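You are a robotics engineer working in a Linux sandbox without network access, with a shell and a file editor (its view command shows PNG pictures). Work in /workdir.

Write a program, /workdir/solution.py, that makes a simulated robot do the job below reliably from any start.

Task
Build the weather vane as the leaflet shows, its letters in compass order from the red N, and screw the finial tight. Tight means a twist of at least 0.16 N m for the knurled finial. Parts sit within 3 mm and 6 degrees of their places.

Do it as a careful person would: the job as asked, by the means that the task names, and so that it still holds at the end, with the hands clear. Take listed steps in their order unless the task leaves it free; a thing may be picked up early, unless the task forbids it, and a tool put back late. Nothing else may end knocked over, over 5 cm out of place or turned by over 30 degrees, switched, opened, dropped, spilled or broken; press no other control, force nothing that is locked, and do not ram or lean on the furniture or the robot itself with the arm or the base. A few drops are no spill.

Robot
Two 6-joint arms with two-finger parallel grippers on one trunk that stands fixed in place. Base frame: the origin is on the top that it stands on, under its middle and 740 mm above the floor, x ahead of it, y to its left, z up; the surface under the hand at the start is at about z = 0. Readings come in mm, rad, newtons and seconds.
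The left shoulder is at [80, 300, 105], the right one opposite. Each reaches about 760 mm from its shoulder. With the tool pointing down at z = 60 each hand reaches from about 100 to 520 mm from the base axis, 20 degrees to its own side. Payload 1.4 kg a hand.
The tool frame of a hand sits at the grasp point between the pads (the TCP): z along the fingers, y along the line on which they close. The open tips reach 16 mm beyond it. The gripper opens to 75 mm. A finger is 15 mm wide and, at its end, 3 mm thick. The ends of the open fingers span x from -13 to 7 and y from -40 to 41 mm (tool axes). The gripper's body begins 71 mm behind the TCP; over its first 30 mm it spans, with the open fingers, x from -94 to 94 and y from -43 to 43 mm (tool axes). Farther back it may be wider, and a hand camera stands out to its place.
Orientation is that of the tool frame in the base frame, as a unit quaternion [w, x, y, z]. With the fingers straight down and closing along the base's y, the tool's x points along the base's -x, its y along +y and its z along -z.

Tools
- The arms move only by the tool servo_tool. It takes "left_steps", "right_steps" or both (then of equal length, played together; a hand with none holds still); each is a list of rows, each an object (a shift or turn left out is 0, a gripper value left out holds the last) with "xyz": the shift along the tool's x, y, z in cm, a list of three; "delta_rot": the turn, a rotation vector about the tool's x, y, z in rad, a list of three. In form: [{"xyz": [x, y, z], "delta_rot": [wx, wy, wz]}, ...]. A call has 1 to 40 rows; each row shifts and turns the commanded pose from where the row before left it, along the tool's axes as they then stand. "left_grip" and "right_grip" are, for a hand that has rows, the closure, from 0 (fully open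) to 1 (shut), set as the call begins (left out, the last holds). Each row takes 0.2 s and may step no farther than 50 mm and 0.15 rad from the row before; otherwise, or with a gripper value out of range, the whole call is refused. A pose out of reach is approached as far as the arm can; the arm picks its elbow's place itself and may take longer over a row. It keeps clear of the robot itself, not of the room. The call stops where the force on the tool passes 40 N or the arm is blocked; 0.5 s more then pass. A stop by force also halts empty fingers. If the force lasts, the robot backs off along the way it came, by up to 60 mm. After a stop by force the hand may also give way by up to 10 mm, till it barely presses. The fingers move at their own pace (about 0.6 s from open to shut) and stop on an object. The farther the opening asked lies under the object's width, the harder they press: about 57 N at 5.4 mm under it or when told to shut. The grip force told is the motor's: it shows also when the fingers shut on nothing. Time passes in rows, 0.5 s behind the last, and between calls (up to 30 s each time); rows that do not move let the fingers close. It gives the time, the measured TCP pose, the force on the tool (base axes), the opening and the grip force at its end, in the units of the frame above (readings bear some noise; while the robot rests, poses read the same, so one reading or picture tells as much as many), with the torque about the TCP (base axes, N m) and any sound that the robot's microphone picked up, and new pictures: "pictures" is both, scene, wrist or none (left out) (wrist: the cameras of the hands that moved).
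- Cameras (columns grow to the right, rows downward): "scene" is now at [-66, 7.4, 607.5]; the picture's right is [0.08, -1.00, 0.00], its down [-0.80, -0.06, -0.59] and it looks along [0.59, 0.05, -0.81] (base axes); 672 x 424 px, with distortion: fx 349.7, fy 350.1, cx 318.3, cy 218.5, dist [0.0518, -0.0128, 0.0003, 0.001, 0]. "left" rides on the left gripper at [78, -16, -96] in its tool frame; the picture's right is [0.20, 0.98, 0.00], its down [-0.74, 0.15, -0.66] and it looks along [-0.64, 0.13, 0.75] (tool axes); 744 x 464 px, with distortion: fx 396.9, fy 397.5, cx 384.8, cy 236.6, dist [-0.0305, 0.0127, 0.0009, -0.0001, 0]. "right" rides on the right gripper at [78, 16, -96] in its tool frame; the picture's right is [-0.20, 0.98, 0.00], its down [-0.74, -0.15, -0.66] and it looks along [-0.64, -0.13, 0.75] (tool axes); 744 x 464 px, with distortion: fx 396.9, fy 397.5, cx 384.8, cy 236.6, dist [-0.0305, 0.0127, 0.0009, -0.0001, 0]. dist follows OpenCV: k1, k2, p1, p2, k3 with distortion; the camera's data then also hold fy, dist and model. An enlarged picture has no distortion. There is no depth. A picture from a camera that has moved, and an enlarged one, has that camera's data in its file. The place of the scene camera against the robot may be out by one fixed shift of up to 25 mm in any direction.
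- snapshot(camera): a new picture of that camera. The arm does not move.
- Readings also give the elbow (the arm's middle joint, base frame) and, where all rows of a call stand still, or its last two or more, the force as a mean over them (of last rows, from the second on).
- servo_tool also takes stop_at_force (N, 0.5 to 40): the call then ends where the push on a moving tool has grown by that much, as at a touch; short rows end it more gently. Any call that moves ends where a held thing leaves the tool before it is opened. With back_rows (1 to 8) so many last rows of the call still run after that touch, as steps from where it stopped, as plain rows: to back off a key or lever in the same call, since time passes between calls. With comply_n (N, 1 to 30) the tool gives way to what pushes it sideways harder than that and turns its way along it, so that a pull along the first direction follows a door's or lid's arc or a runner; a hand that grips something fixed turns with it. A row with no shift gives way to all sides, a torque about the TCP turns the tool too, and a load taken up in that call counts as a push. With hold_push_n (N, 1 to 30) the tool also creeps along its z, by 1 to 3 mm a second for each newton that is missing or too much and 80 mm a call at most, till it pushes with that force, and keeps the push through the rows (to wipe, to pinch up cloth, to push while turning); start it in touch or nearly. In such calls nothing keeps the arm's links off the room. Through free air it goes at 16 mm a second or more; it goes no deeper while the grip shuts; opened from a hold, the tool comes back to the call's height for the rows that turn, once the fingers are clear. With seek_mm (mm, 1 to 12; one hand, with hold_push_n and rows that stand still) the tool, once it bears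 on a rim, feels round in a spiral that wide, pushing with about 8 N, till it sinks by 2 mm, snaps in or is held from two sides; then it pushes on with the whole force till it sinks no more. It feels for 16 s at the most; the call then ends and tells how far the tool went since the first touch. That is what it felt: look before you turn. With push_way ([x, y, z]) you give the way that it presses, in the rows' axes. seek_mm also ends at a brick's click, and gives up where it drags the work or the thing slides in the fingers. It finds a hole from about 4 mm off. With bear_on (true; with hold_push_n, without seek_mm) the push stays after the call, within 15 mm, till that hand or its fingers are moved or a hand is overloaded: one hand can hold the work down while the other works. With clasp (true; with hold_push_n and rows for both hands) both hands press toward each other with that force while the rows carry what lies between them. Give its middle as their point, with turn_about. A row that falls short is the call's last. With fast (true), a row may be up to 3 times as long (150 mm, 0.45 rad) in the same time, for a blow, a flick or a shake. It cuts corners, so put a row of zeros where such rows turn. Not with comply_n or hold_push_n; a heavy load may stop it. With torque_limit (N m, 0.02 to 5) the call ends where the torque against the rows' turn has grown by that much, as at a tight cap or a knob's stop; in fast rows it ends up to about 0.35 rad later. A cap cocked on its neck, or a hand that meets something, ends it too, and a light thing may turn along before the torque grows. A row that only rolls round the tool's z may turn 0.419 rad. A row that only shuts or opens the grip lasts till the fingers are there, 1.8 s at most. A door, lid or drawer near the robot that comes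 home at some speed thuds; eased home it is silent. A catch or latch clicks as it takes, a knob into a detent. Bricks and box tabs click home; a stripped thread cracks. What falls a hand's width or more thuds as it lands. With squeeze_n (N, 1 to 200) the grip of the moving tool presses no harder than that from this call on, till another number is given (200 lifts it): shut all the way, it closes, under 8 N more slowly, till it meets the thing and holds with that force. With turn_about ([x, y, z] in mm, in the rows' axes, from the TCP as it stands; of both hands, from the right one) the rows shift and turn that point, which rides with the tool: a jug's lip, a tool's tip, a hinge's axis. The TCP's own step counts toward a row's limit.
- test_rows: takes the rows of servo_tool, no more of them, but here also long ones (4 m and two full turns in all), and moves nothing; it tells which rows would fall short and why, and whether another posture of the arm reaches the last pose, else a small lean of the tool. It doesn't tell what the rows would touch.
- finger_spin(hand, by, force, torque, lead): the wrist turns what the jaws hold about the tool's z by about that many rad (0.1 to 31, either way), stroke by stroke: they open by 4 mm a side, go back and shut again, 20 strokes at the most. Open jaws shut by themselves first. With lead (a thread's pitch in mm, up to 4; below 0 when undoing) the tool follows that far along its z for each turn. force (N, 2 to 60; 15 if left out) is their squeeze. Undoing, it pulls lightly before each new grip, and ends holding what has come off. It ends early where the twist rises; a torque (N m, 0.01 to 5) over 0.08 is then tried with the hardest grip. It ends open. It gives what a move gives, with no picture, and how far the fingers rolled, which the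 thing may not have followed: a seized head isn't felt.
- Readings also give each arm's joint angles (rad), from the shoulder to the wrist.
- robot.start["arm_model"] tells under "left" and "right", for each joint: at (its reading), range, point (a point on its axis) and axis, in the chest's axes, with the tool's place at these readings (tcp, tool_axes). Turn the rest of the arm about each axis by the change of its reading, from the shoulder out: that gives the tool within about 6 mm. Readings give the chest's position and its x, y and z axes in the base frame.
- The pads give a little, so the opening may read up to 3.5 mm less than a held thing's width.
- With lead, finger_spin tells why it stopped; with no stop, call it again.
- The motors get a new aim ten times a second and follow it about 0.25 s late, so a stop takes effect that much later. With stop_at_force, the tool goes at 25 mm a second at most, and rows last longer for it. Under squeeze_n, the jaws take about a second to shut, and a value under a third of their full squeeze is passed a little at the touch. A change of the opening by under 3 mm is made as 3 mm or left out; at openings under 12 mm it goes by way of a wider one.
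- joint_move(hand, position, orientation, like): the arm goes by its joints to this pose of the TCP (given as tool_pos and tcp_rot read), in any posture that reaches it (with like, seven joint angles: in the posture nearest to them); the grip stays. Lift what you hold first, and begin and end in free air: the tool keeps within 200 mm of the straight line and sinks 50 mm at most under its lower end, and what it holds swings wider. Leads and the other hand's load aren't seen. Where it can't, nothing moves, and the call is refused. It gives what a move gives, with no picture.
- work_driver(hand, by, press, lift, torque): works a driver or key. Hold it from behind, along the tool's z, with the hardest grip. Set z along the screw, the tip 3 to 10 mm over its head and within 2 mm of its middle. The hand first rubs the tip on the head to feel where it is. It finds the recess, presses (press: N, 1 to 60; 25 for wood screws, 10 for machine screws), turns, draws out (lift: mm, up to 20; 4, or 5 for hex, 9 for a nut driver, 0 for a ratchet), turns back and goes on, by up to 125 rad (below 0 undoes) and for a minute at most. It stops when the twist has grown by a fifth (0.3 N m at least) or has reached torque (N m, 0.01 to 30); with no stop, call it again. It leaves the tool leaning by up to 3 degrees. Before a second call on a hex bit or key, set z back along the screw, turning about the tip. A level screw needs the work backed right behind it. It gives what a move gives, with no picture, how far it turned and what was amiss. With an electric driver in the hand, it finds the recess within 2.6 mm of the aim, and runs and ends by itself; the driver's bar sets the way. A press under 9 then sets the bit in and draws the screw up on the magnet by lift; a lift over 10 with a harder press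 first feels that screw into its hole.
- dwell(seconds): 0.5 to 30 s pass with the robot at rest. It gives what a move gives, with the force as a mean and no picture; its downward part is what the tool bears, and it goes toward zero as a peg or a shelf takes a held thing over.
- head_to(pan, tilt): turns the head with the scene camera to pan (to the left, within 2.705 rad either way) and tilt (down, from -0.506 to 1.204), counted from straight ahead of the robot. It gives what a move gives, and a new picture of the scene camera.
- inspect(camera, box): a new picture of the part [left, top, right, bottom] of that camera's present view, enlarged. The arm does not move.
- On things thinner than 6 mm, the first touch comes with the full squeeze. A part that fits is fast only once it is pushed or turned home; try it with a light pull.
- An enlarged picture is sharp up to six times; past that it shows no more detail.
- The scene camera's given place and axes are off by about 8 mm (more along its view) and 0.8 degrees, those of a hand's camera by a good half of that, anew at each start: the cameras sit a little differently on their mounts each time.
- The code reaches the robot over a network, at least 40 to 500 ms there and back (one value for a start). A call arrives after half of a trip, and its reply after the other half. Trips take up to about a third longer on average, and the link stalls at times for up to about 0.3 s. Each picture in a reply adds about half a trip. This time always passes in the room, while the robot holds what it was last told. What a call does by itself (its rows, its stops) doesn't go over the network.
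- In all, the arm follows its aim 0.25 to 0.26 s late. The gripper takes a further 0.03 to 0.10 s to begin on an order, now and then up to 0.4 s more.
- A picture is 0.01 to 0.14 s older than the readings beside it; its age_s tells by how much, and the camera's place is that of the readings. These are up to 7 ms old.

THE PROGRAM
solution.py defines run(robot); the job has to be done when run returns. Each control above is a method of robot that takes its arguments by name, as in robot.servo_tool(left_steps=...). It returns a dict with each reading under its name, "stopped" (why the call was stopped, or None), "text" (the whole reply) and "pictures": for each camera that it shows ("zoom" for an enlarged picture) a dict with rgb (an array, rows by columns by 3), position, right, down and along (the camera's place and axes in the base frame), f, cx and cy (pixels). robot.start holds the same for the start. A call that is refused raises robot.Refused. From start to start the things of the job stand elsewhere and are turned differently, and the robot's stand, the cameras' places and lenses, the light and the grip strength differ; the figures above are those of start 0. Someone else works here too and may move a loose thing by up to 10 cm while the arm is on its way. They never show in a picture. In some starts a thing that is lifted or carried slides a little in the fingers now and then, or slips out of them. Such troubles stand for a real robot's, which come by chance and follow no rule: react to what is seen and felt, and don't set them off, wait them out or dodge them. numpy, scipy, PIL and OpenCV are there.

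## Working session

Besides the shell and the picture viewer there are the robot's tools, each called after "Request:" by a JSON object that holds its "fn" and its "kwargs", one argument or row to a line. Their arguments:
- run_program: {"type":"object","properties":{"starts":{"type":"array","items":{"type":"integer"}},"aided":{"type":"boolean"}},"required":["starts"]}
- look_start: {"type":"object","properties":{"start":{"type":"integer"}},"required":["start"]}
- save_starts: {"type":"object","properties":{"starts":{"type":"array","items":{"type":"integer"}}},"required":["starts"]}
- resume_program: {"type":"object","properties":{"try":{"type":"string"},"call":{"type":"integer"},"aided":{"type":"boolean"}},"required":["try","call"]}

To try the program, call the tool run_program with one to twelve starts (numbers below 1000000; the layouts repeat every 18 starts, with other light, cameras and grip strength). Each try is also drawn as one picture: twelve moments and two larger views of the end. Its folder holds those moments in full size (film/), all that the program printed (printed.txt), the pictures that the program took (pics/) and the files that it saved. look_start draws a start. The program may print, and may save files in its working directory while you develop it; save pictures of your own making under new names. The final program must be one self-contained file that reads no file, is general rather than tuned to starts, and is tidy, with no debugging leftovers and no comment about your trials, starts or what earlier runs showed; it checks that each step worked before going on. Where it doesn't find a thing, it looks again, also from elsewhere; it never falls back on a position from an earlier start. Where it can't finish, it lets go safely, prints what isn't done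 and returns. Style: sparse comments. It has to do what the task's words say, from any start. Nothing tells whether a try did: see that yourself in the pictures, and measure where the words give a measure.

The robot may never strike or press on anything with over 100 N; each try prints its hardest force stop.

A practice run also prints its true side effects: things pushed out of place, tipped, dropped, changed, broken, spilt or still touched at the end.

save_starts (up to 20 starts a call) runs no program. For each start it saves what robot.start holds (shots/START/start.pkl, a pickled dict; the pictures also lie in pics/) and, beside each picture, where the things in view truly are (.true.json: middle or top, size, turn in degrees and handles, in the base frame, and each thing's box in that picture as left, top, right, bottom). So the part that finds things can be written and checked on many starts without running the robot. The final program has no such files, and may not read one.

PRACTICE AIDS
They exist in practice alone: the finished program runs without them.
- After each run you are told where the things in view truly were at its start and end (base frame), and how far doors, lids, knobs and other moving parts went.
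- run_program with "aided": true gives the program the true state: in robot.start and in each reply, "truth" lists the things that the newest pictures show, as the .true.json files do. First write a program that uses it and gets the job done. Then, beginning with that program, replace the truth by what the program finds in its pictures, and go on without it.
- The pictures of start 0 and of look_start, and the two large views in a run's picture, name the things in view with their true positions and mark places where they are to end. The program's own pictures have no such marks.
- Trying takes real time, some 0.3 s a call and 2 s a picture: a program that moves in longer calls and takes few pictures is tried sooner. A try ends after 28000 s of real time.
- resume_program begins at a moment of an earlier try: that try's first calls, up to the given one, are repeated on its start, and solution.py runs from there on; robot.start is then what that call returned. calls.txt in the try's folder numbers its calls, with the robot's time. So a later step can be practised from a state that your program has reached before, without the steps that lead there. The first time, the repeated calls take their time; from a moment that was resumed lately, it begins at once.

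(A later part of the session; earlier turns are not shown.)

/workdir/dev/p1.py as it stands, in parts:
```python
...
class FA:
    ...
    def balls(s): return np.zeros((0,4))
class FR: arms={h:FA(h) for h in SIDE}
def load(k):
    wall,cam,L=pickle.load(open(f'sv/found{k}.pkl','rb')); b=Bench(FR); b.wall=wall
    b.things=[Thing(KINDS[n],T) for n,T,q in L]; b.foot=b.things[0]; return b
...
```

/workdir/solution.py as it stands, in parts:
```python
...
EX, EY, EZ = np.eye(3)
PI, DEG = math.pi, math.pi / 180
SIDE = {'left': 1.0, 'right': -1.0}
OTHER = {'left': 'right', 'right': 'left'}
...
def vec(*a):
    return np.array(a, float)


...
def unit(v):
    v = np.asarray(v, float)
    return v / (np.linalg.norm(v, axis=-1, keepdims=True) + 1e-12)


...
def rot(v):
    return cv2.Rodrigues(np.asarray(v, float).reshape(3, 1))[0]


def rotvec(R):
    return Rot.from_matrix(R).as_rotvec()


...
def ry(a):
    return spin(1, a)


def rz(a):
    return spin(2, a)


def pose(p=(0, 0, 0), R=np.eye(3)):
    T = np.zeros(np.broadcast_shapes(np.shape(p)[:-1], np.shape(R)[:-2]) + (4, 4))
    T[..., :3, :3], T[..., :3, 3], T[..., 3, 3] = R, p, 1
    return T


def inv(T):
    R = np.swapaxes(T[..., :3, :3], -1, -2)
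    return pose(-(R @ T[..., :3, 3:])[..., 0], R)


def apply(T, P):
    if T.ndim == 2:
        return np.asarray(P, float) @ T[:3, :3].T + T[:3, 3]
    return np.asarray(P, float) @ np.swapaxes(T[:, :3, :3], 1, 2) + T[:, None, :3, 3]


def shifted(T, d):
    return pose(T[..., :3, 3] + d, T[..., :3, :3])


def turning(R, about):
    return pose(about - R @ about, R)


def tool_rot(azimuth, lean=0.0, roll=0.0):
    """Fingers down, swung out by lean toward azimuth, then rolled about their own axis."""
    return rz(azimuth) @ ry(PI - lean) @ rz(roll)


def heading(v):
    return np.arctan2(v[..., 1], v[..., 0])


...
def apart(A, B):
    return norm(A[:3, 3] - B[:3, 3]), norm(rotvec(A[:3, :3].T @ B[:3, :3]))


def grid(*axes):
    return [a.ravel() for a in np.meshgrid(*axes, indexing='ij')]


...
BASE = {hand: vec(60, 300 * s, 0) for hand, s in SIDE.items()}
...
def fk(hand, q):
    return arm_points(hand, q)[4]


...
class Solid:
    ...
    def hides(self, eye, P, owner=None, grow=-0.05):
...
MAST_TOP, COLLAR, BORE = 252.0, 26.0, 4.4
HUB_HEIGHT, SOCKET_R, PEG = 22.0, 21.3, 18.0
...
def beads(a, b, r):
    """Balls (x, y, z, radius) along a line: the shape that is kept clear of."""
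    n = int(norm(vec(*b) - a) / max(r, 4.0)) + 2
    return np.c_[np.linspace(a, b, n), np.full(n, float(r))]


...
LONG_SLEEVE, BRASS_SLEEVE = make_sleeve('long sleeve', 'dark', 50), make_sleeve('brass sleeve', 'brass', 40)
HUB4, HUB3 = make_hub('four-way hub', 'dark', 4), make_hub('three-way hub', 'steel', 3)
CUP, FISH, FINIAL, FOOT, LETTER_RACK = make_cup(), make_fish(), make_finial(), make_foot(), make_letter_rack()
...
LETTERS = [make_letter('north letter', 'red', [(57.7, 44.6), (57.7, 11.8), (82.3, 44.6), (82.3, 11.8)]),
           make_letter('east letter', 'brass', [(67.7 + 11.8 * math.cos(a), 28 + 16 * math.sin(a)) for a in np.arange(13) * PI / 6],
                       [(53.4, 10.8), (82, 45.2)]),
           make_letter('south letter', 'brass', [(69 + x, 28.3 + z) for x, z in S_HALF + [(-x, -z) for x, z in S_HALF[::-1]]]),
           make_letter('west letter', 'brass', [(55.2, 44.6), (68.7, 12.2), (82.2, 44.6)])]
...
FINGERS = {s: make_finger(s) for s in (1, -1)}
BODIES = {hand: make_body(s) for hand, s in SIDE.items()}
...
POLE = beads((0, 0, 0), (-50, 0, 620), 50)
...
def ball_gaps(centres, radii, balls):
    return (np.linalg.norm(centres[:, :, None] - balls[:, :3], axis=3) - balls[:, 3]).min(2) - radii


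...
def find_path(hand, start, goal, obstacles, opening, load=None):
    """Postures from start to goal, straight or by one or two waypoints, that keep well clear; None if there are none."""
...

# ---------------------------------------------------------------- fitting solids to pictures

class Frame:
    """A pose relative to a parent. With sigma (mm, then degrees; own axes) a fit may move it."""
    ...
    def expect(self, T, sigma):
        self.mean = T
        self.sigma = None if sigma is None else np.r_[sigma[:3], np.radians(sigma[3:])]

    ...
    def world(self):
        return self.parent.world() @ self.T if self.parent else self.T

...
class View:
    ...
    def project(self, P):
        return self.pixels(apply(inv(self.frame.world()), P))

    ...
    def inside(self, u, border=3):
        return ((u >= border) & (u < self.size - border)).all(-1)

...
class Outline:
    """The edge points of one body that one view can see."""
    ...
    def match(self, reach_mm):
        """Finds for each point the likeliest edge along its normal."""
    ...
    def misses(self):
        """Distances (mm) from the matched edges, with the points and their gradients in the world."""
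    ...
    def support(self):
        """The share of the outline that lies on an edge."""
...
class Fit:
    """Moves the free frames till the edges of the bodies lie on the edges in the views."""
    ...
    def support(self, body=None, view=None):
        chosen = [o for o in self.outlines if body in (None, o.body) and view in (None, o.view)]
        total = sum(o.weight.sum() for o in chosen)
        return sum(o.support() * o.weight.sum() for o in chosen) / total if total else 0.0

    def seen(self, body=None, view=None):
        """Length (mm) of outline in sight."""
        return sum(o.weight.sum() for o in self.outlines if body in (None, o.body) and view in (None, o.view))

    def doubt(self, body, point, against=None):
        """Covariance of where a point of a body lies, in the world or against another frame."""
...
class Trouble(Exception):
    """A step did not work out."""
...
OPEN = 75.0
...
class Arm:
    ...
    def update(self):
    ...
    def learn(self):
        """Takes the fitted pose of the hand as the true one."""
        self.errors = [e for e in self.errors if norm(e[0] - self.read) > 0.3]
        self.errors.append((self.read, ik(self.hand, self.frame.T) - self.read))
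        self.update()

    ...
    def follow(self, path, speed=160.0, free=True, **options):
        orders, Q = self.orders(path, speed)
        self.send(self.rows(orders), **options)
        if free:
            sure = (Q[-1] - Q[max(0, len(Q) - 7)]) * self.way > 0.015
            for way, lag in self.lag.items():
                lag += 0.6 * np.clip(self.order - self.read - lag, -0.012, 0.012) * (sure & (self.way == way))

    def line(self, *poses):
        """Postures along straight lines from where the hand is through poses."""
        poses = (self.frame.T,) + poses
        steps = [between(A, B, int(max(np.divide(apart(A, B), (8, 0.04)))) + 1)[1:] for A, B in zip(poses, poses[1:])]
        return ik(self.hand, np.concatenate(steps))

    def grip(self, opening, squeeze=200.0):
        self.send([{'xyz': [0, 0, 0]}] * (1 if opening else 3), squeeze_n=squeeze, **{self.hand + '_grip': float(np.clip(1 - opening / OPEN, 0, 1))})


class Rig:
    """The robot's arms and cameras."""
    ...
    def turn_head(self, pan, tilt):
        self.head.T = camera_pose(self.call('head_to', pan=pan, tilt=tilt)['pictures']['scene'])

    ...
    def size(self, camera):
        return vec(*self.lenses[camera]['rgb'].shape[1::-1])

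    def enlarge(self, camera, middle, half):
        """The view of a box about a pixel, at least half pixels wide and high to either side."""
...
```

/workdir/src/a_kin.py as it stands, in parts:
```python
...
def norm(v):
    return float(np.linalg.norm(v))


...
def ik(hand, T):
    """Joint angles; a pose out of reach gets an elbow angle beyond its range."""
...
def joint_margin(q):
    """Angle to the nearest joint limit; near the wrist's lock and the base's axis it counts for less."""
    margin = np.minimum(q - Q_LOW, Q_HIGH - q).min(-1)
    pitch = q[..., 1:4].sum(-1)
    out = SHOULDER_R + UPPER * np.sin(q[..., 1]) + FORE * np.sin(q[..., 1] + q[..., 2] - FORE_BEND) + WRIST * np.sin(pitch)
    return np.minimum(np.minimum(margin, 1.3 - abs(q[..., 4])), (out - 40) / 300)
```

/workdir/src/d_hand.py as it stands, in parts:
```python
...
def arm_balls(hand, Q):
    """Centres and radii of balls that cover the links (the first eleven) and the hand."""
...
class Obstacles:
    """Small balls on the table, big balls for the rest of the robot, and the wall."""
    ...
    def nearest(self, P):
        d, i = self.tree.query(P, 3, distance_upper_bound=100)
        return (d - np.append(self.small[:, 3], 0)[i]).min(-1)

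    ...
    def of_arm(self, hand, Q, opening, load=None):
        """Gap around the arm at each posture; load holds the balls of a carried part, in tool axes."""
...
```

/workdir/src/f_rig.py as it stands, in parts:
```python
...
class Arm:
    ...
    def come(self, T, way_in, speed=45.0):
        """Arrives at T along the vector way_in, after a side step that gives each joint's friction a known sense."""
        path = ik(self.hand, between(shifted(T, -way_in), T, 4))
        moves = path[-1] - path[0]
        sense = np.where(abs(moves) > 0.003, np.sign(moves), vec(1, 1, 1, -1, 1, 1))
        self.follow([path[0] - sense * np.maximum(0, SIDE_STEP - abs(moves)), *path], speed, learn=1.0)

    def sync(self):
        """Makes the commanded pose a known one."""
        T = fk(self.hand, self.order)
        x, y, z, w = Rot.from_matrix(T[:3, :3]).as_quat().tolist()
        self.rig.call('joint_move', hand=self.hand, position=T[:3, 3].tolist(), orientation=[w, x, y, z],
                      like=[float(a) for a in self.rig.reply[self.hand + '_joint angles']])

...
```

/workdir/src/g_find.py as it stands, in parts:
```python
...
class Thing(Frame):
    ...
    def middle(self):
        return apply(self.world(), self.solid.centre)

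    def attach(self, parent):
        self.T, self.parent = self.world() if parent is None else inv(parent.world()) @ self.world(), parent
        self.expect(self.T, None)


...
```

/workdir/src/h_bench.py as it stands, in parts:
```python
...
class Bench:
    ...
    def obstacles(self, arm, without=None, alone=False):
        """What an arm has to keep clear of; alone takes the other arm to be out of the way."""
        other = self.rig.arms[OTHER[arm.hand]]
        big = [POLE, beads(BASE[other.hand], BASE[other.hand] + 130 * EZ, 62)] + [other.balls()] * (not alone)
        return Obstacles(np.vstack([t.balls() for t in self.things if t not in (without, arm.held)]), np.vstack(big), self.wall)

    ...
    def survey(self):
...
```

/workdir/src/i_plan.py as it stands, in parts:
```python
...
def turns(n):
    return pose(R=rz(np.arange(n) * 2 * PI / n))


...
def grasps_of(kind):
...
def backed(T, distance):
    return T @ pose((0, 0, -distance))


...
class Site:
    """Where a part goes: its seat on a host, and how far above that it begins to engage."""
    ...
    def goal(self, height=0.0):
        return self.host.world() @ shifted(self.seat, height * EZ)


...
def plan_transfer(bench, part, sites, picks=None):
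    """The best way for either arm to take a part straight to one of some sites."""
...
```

```bash
cd /workdir && cat > /tmp/t.py <<'E'
import sys; sys.argv=['x']
exec(open('/workdir/dev/p1.py').read())
b=load(4); kind=HUB4; g=grasps_of(kind); part=[t for t in b.things if t.kind is kind][0]; arm=FR.arms['right']; ob=b.obstacles(arm,part,True)
for i in range(len(g.T)):
    z=g.T[i,:3,2]; L=round(math.degrees(math.acos(-z[2])))
    if g.width[i]<20 and z[2]<0 and g.T[i,2,0]<0 and z[0]<-0.5 and L in (39,45,48):
      for S in g.symmetries:
        T=part.T@S@g.T[i]; q=ik('right',T)
        if joint_margin(q)>0.09:
            c,r=arm_balls('right',q[None])
            print(L,q,ob.of_arm('right',q[None],25),(ob.nearest(c)-r)[0,8:],(c[0,:,2]-r)[8:11],[(t.kind.name[:5],Obstacles(t.balls(),POLE,900).of_arm('right',q[None],25)[0].round()) for t in b.things if t is not part and norm(t.middle()-T[:3,3])<250])
E
python3 /tmp/t.py
```

```text
39 [ 0.44 -0.15  2.5   0.17  0.28  0.37] [-4.5] [   inf    inf    inf    inf -26.64  20.3  -17.28  18.72  16.25] [137.36 157.64 167.74] [('foot', np.float64(5.0)), ('cup r', np.float64(5.0)), ('long ', np.float64(5.0)), ('long ', np.float64(-4.0)), ('brass', np.float64(5.0)), ('finia', np.float64(5.0)), ('wind ', np.float64(5.0)), ('three', np.float64(5.0)), ('wind ', np.float64(5.0))]
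39 [-0.    0.26  2.    0.87 -0.68 -1.55] [2.62] [  inf   inf   inf   inf   inf   inf 34.13  0.76 28.74] [137.38 126.2  175.38] [('foot', np.float64(5.0)), ('cup r', np.float64(3.0)), ('long ', np.float64(5.0)), ('long ', np.float64(5.0)), ('fish ', np.float64(5.0)), ('brass', np.float64(5.0)), ('finia', np.float64(5.0)), ('wind ', np.float64(5.0)), ('three', np.float64(5.0)), ('wind ', np.float64(5.0)), ('wind ', np.float64(5.0))]
45 [ 0.48 -0.2   2.6   0.02  0.34  0.36] [-10.5] [   inf    inf    inf    inf -30.58  15.31 -18.91  18.44   6.54] [128.27 152.61 156.3 ] [('foot', np.float64(4.0)), ('cup r', np.float64(4.0)), ('long ', np.float64(4.0)), ('long ', np.float64(-10.0)), ('brass', np.float64(4.0)), ('finia', np.float64(4.0)), ('wind ', np.float64(4.0)), ('three', np.float64(4.0)), ('wind ', np.float64(4.0))]
45 [-0.05  0.29  2.    0.89 -0.78 -1.62] [-3.59] [  inf   inf   inf   inf   inf   inf 35.61 -6.96 15.65] [128.3  114.42 166.28] [('foot', np.float64(4.0)), ('cup r', np.float64(-4.0)), ('long ', np.float64(4.0)), ('long ', np.float64(4.0)), ('fish ', np.float64(4.0)), ('brass', np.float64(4.0)), ('finia', np.float64(4.0)), ('wind ', np.float64(4.0)), ('three', np.float64(4.0)), ('wind ', np.float64(4.0)), ('wind ', np.float64(4.0))]
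48 [ 0.49 -0.22  2.65 -0.06  0.37  0.36] [-12.5] [   inf    inf    inf    inf -32.36  12.87 -19.64  19.08   2.07] [123.09 149.34 149.82] [('foot', np.float64(4.0)), ('cup r', np.float64(4.0)), ('long ', np.float64(4.0)), ('long ', np.float64(-12.0)), ('brass', np.float64(4.0)), ('finia', np.float64(4.0)), ('wind ', np.float64(4.0)), ('three', np.float64(4.0)), ('wind ', np.float64(4.0))]
48 [-0.08  0.31  2.    0.9  -0.84 -1.66] [-3.59] [  inf   inf   inf   inf 22.73   inf 36.32 -9.62  9.05] [123.12 107.51 161.03] [('foot', np.float64(4.0)), ('cup r', np.float64(-4.0)), ('long ', np.float64(4.0)), ('long ', np.float64(4.0)), ('fish ', np.float64(4.0)), ('brass', np.float64(4.0)), ('finia', np.float64(4.0)), ('wind ', np.float64(4.0)), ('three', np.float64(4.0)), ('wind ', np.float64(4.0)), ('wind ', np.float64(4.0))]
```

```bash
cd /workdir && cat > src/j_work.py <<'E'


# ---------------------------------------------------------------- seeing and moving one part

NEW_POSE, NEAR_POSE = (6, 6, 6, 3, 3, 3), (2, 2, 2, 0.8, 0.8, 0.8)
IN_HAND, STANDING, ROCKING = (1.5, 0.6, 1.5, 2, 3, 2), (2, 2, 0.6, 0.5, 0.5, 4), (1.2, 1.2, 0.4, 0.3, 0.3, 0.01)
SEATED = (0.3, 0.3, 0.5, 1.2, 1.2, 4)


class Worker:
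    def __init__(self, rig, bench):
        self.rig, self.bench = rig, bench

    def travel(self, arm, goal, speed=170.0):
        path = find_path(arm.hand, arm.q, goal, self.bench.obstacles(arm), arm.opening, arm.load())
        if path is None:
            raise Trouble(f'the {arm.hand} arm finds no free way')
        arm.follow(path[1:], speed, learn=0.5)

    def calibrate_camera(self, arm):
        """Finds where a hand's camera sits against its fingers."""
        pairs = []
        for opening in (25, OPEN):
            arm.grip(opening)
            tips = [(x, y * (opening / 2 + 8), z) for x in (-25, 7) for y in (-1, 1) for z in (-20, 16)]
            view = self.rig.look(arm.hand, apply(arm.frame.T, tips), 10)
            view.blockers = []
            pairs += [(view, Frame(finger.T, arm.frame, solid=finger.solid)) for finger in arm.fingers]
        fit = Fit([], [], search=10, pairs=pairs, loose={arm.mount: (4, 4, 4, 0.4, 0.4, 0.4)})
        note('mount', arm.hand, fit.support(), arm.mount.T[:3, 3])  #dbg

    def locate(self, arm):
        """Finds a hand's true pose from the known things that its camera sees; gives the pairs of view and thing."""
        view = self.rig.enlarge(arm.hand, vec(0, 0), self.rig.size(arm.hand))
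        eye, start = view.frame.world(), arm.frame.T
        things = [t for t in self.bench.things if t is not arm.held and t.parent not in [a.frame for a in self.rig.arms.values()]]
        near = [t for t in things if t.kind is not LEAFLET and view.inside(view.project(t.middle()), -60) and norm(t.middle() - eye[:3, 3]) < 600]
        best = 0, start, []
        for roll in (0, -3.5, 3.5):
            arm.frame.T = turning(rot(eye[:3, 2] * roll * DEG), start[:3, 3]) @ start
            arm.frame.expect(start, NEW_POSE)
            fit = Fit([view], near, search=32, reaches=(7, 5, 3.5, 2.5, 1.8), most=130, others=[arm.held] * bool(arm.held))
            if fit.seen() > 60:
                best = max(best, (fit.support(), arm.frame.T, [t for t in near if fit.support(t) > 0.5]), key=lambda b: b[0])
            if best[0] > 0.62:
                break
        arm.frame.T = best[1] if best[0] > 0.4 else start
        note('locate', arm.hand, best[0], fit.seen(), len(near), len(best[2]), apart(start, best[1]))  #dbg
        show('locate', [view], near)  #dbg
        arm.learn()
        return [(view, t) for t in best[2]]

    def measure(self, arms, P, bodies, loose, search=3.0, context=()):
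        """Fits bodies about the points P to enlarged views from the scene camera and the cameras of some arms."""
        views = [self.rig.look(camera, P, 8 + search) for camera in ['scene'] + [arm.hand for arm in arms]]
        pairs = list(context) + [(view, body) for view in views for body in bodies]
        pairs += [(view, finger) for view in views for finger in arms[0].fingers if view.frame is not arms[0].mount]
        others = [t for t in self.bench.things if t not in bodies and norm(t.middle() - P.mean(0)) < t.solid.radius + 110]
        fit = Fit([], bodies, search, (3.5, 2.5, 1.6, 1.0, 0.7) if search > 4 else (2.0, 1.3, 0.9, 0.7), 260, pairs, others, loose)
        fit.views = views
        note('measure', [(b.kind.name[:6], [f'{fit.support(b, v):.2f}/{fit.seen(b, v):.0f}' for v in views]) for b in bodies],  #dbg
             [np.r_[f.T[:3, 3] - T[:3, 3], apart(f.T, T)[1] / DEG] for f, T in fit.before.items()])  #dbg
        show('measure', views, bodies + arms[0].fingers)  #dbg
        for arm in arms:
            arm.learn()
        return fit

    def pick(self, plan):
        arm, part = plan.arm, plan.part

        def tool():
            return part.world() @ plan.symmetry @ plan.grasp

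        self.travel(arm, ik(arm.hand, backed(tool(), BACK)))
        arm.grip(plan.width + 2 * PLAY)
        context = self.locate(arm)
        resting_flat = part.T[2, 2] > 0.999
        for back, search in ((BACK, 8.0), (14, 3.0)):
            if back < BACK:
                arm.come(backed(tool(), back), tool()[:3, 2] * 16)
                context = []
            P = np.vstack([part.balls()[:, :3], apply(arm.frame.T, [(0, 0, 10)])])
            fit = self.measure([arm], P, [part], {arm.frame: NEW_POSE if context else NEAR_POSE,
                                                  part: STANDING if resting_flat else (2, 2, 1.5, 3, 3, 3)}, search, [c for c in context if c[1] is not part])
            if fit.support(part) < 0.45:
                raise Trouble(f'the {part.kind.name} is not where it was')
        miss = (inv(backed(tool(), 14)) @ arm.frame.T)[:3, 3]
        note('pick miss', miss)  #dbg
        if norm(miss) > 1.0:
            arm.come(backed(tool(), 14), tool()[:3, 2] * 16)
        arm.follow(arm.line(tool()), 40)
        grasp = inv(part.world() @ plan.symmetry) @ arm.frame.T
        note('grasp off', (inv(plan.grasp) @ grasp)[:3, 3], apart(grasp, plan.grasp)[1] / DEG)  #dbg
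        arm.grip(0, 20)
        note('width', arm.opening)  #dbg
        if not -3.6 < arm.opening - plan.width < 2.5:
            raise Trouble(f'the fingers missed the {part.kind.name}')
        part.T, part.parent, arm.held = inv(plan.grasp @ pose((inv(plan.grasp) @ grasp)[:3, 3] * (1, 0, 1))), arm.frame, part
        arm.follow(arm.line(shifted(arm.frame.T, LIFT * EZ)), 60)
        self.measure([arm], part.balls()[:, :3], [part], {arm.frame: NEAR_POSE, part: (2, 0.8, 2, 3, 4, 3)}, 5.0)

    def post_watcher(self, plan):
        """Puts the idle arm where it is out of the way and its camera sees the place where a part engages."""
        worker, arm = plan.arm, self.rig.arms[OTHER[plan.arm.hand]]
        pick, hover = plan.part.world() @ plan.symmetry @ plan.grasp, plan.site.goal(plan.site.entry) @ plan.grasp
        mouth = apply(plan.site.goal(plan.site.entry), (0, 0, 0 if plan.site.slides else -PEG))
        Q = ik(worker.hand, np.array([pick, shifted(pick, 90 * EZ), shifted(hover, 40 * EZ), plan.site.goal(plan.height) @ plan.grasp]))
        Q = np.vstack([Q, np.linspace(Q[1], Q[2], 6)])
        distance, azimuth, rise = grid([260, 320, 380, 450], np.arange(-1.6, 1.61, 0.2) + heading(mouth - BASE[arm.hand]), vec(8, 20, 32, 45) * DEG)
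        R = tool_rot(azimuth, 62 * DEG - rise)
        sight = (rz(azimuth) @ ry(rise))[..., 0]
        posts = ik(arm.hand, pose(mouth - sight * distance[:, None] - R @ arm.mount.T[:3, 3], R))
        posts = np.vstack([arm.q, posts[joint_margin(posts) > 0.2]])
        obstacles = self.bench.obstacles(arm, alone=True)
        free = obstacles.of_arm(arm.hand, posts, arm.opening) > 22
        centres, radii = arm_balls(arm.hand, posts)
        room = ball_gaps(centres, radii, worker.balls(Q)).min(1)
        eyes = fk(arm.hand, posts) @ arm.mount.T
        scene = self.rig.scene.world()[:3, 3]
        lines = np.vstack([beads(P, scene, 22) for P in (mouth, pick[:3, 3])])
        cost = 30 * np.exp(-room / 25) + 4 * (ball_gaps(centres, radii, lines).min(1) < 0) + np.where(free & (room > 30), 0, np.inf)
        ray = unit(mouth - eyes[:, :3, 3])
        cost += np.linalg.norm(mouth - eyes[:, :3, 3], axis=1) / 250 + np.where((ray * eyes[:, :3, 2]).sum(1) > 0.88, 0, np.inf)
        cost += sum(2 * (ray @ unit(mouth - eye)) ** 2 for eye in (scene, (hover @ worker.mount.T)[:3, 3]))
        marks = apply(inv(hover), mouth + np.array([(x, y, z) for x, y in ((6, 0), (-6, 0), (0, 6), (0, -6)) for z in (-8, 0, 8, 16)]))
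        for k in np.nonzero(np.isfinite(cost))[0]:
            eye = apply(inv(hover), eyes[k, :3, 3])
            hidden = BODIES[worker.hand].hides(eye, marks, grow=5)
            for s, finger in FINGERS.items():
                hidden |= finger.hides(eye - s * plan.width / 2 * EY, marks - s * plan.width / 2 * EY)
            cost[k] += 8 * hidden.mean()
        cost[0] -= 1.0
        best = int(cost.argmin())
        note('post', arm.hand, best, cost[best], room[best], posts[best])  #dbg
        if not np.isfinite(cost[best]):
            self.travel(arm, PARK[arm.hand])
            return []
        if best:
            self.travel(arm, posts[best])
            self.locate(arm)
        return [arm]

    def place(self, plan, watchers):
        arm, part, site = plan.arm, plan.part, plan.site
        tip = vec(0, 0, 0 if site.slides else -PEG)
        foot = self.bench.foot

        def tool(height):
            return site.goal(height) @ inv(part.T)

        def look(search=3.0, first=False, context=()):
            P = apply(part.world(), tip) + np.array([(x, y, z) for x, y in ((18, 0), (-18, 0), (0, 18), (0, -18)) for z in (-30, 45)])
            loose = {arm.frame: NEW_POSE if first else NEAR_POSE, part: IN_HAND, foot: ROCKING}
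            loose.update({a.frame: (1.4, 1.4, 1.4, 0.5, 0.5, 0.5) for a in watchers})
            if site.host is not foot:
                loose[site.host] = SEATED
            fit = self.measure([arm] + watchers, P, list(dict.fromkeys([part, site.host, foot])), loose, search, context)
            off = inv(site.goal()) @ part.world()
            at = apply(off, tip) - tip
            note('off', at - site.entry * EZ, rotvec(off[:3, :3]) / DEG, np.sqrt(np.diag(fit.doubt(part, tip, site.host))))  #dbg
            return at, rotvec(off[:3, :3])

        self.travel(arm, ik(arm.hand, tool(site.entry + 25)))
        self.locate(arm)
        look(8.0, True)
        for attempt in range(7):
            arm.come(tool(site.entry + 3.5), -15 * EZ)
            at, turn = look()
            if norm(at[:2]) < 0.7 and norm(turn[:2]) < 1.3 * DEG and (site.slides or abs(turn[2]) < 2.5 * DEG):
                break
        height = site.entry - 7
        while True:
            arm.follow(arm.line(tool(height)), 40)
            look()
            if height <= plan.height:
                break
            height = max(plan.height, height - 45)
        part.attach(site.host)
        part.T, arm.held = site.seat, None
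        arm.grip(plan.width + 2 * PLAY)
        arm.follow(arm.line(backed(arm.frame.T, BACK)), 70)
        self.measure([arm] + watchers, part.balls()[:, :3], list(dict.fromkeys([part, site.host, foot])), {arm.frame: NEAR_POSE, part: (0.3, 0.3, 5, 1.2, 1.2, 8), foot: ROCKING}, 5.0)
        note('seated', (inv(site.seat) @ part.T)[:3, 3], rotvec((inv(site.seat) @ part.T)[:3, :3]) / DEG)  #dbg

    def transfer(self, plan):
        note('PLAN', plan.part.kind.name, plan.arm.hand, plan.cost, plan.width, plan.height)  #dbg
        watchers = self.post_watcher(plan)
        self.pick(plan)
        self.place(plan, watchers)

    def begin(self):
        for hand, arm in self.rig.arms.items():
            arm.follow([vec(arm.q[0], -0.35, 1.7, 1.25, 0, 0)], 200)
            arm.sync()
            arm.follow([vec(-0.3 * SIDE[hand], -0.2, 1.9, 1.3, 0, 0)], 200, learn=0.7)
            self.calibrate_camera(arm)
            arm.follow([vec(SIDE[hand], -0.3, 1.5, 1.3, 0, 0), PARK[hand]], 220, learn=0.7)
        self.rig.turn_head(0.0, 0.9)
        self.bench.survey()
E
cat > dev/hooks.py <<'E'

import pickle, time, os
_T0=time.time(); _N=[0]; _LOG=[None]; _RIG=[None]; _CALLS=[0]
def _fmt(x):
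    if isinstance(x,np.ndarray): return '['+' '.join(_fmt(v) for v in x)+']'
    if isinstance(x,(float,np.floating)): return f'{x:.2f}'.rstrip('0').rstrip('.') if abs(x)<10 else f'{x:.1f}'.rstrip('0').rstrip('.')
    if isinstance(x,(list,tuple)): return '('+' '.join(_fmt(v) for v in x)+')'
    return str(x)
def note(*a):
    if _LOG[0] is None: _LOG[0]=open('log.txt','w')
    print(f'{time.time()-_T0:.0f}s c{_CALLS[0]} i{_N[0]}',*map(_fmt,a),file=_LOG[0],flush=True)
SHOW=True
def show(tag,views,bodies):
    if SHOW:
        ims=[]
        for view in views:
            im=(255*(view.rgb[:,:,::-1]/255.)**0.75).astype(np.uint8)
            for b in bodies:
                o=Outline(view,b,bodies,220); o.match(0.6)
                if not len(o.P): continue
                r=o.misses()[0]; good=(o.found>0)&(abs(r)<0.3+0.9*o.mm)
                for u,g in zip(o.u,good): cv2.circle(im,tuple(np.int32(u*8)),9,(0,200,0) if g else (255,0,255),-1,cv2.LINE_AA,3)
            ims.append(im if len(views)==1 else cv2.resize(im,(640,400),interpolation=cv2.INTER_AREA))
        cv2.imwrite(f'i{_N[0]:03d}_{tag}.jpg',np.hstack(ims),[1,80])
    _N[0]+=1
class Counted:
    def __init__(s,robot): s.r=robot; s.start=robot.start; s.Refused=robot.Refused
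    def __getattr__(s,n):
        def f(**k):
            _CALLS[0]+=1
            return getattr(s.r,n)(**k)
        return f
ALLKINDS={k.name:k for k in [LONG_SLEEVE,BRASS_SLEEVE,HUB4,HUB3,CUP,FISH,FINIAL,FOOT,LETTER_RACK,CUP_RACK,LEAFLET]+LETTERS}
def checkpoint(w,extra=None):
    rig,b=w.rig,w.bench; frames=b.things+[a.frame for a in rig.arms.values()]
    st=dict(calls=_CALLS[0],wall=b.wall,head=rig.head.T,scene=rig.scene.T,lenses={n:{k:v for k,v in l.items() if k in('rgb','f','cx','cy','dist')} for n,l in rig.lenses.items()},extra=extra,
        things=[(t.kind.name,t.T,frames.index(t.parent) if t.parent else None,t.quality) for t in b.things],
        arms={h:dict(errors=a.errors,lag=a.lag,way=a.way,order=a.order,mount=a.mount.T,held=b.things.index(a.held) if a.held else None) for h,a in rig.arms.items()})
    for l in st['lenses'].values(): l['rgb']=l['rgb'].shape
    pickle.dump(st,open(f'ck{_CALLS[0]}.pkl','wb')); note('CHECKPOINT',_CALLS[0])
def restore(robot,path):
    st=pickle.load(open(path,'rb')); _CALLS[0]=st['calls']
    fake=dict(position=[0,0,0],right=EX,down=EY,along=EZ)
    robot.start=dict(robot.start); robot.start['pictures']={n:dict(fake,**dict(l,rgb=np.zeros(l['rgb'],np.uint8))) for n,l in st['lenses'].items()}
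    rig=Rig(robot); b=Bench(rig); w=(Builder if 'Builder' in globals() else Worker)(rig,b); b.wall=st['wall']; rig.head.T=st['head']; rig.scene.T=st['scene']
    b.things=[Thing(ALLKINDS[n],T) for n,T,_,_ in st['things']]; frames=b.things+[a.frame for a in rig.arms.values()]; b.foot=b.things[0]
    for t,(_,_,p,q) in zip(b.things,st['things']): t.parent=None if p is None else frames[p]; t.quality=q
    for h,a in rig.arms.items():
        s=st['arms'][h]; a.errors,a.lag,a.way,a.order,a.mount.T=s['errors'],s['lag'],s['way'],s['order'],s['mount']
        a.held=None if s['held'] is None else b.things[s['held']]; a.update()
    return w,st['extra']
E
cat > dev/r1.py <<'E'
def run(robot):
    rig=Rig(Counted(robot)); bench=Bench(rig); w=Worker(rig,bench)
    w.begin(); checkpoint(w); print(os.getcwd(),os.path.exists('/workdir/dev/r1.py'))
    note([(t.kind.name,t.quality) for t in bench.things])
    for kind,seat in ((LONG_SLEEVE,26),(HUB4,76)):
        sites=[Site(bench.foot,S@pose((0,0,seat)),MAST_TOP-seat,True) for S in turns(24)]
        plan=min((plan_transfer(bench,t,sites) for t in bench.things if t.kind is kind and t.parent is None),key=lambda p:p.cost)
        w.transfer(plan); checkpoint(w)
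E
cat > build.sh <<'E'
#!/bin/bash
cd /workdir
if [ "$1" = final ]; then cat src/*.py | grep -v '#dbg$' > solution.py; else cat src/*.py dev/hooks.py "$@" > solution.py; fi
E
./build.sh dev/r1.py; python3 -c "import solution"
```

```text
(no output)
```

Request:
{"fn": "run_program", "kwargs": {
  "starts": [4]
}}

```text
start 4: the program ran to its end; ended at 195 s after 152 calls; force stops 0; side effects: none; picture: runs/015_start4/film.png
truly, at the start (base frame, mm): weather vane foot middle [516.0, -132.0, 126.0], turned 170.0 degrees; long sleeve middle [315.0, -174.0, 25.0], turned -97.0 degrees; four-way hub middle [379.0, -200.0, 11.0], turned 179.0 degrees; north letter middle [358.0, 162.0, 44.0], turned 109.0 degrees; east letter middle [237.0, 120.0, 44.0], turned 109.0 degrees; south letter middle [418.0, 183.0, 44.0], turned 109.0 degrees; west letter middle [297.0, 141.0, 44.0], turned 109.0 degrees; long sleeve middle [415.0, -17.0, 25.0], turned 124.0 degrees; three-way hub middle [327.0, -46.0, 11.0], turned 56.0 degrees; wind cup middle [263.0, -431.0, 9.0], turned 73.0 degrees; wind cup middle [207.0, -56.0, 9.0], turned -157.0 degrees; wind cup middle [572.0, -320.0, 9.0], turned -119.0 degrees; brass sleeve middle [253.0, -213.0, 20.0], turned 79.0 degrees; copper fish pointer middle [453.0, -452.0, 16.0], turned 0.0 degrees; knurled finial middle [172.0, -302.0, 14.0], turned 7.0 degrees; wind cup rack middle [413.0, -373.0, 22.0], turned -89.0 degrees
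truly, at the end (base frame, mm): weather vane foot middle [516.0, -132.0, 126.0], turned 170.0 degrees; long sleeve middle [516.0, -132.0, 55.0], turned -104.0 degrees; four-way hub middle [516.0, -133.0, 91.0], turned -143.0 degrees; north letter middle [358.0, 162.0, 44.0], turned 109.0 degrees; east letter middle [237.0, 120.0, 44.0], turned 109.0 degrees; south letter middle [418.0, 183.0, 44.0], turned 109.0 degrees; west letter middle [297.0, 141.0, 44.0], turned 109.0 degrees; long sleeve middle [415.0, -17.0, 25.0], turned 124.0 degrees; three-way hub middle [327.0, -46.0, 11.0], turned 56.0 degrees; wind cup middle [263.0, -431.0, 9.0], turned 73.0 degrees; wind cup middle [207.0, -56.0, 9.0], turned -157.0 degrees; wind cup middle [572.0, -320.0, 9.0], turned -119.0 degrees; brass sleeve middle [253.0, -213.0, 20.0], turned 79.0 degrees; copper fish pointer middle [453.0, -452.0, 16.0], turned 0.0 degrees; knurled finial middle [172.0, -302.0, 14.0], turned 7.0 degrees; wind cup rack middle [413.0, -373.0, 22.0], turned -89.0 degrees
/workdir/runs/015_start4 True
```

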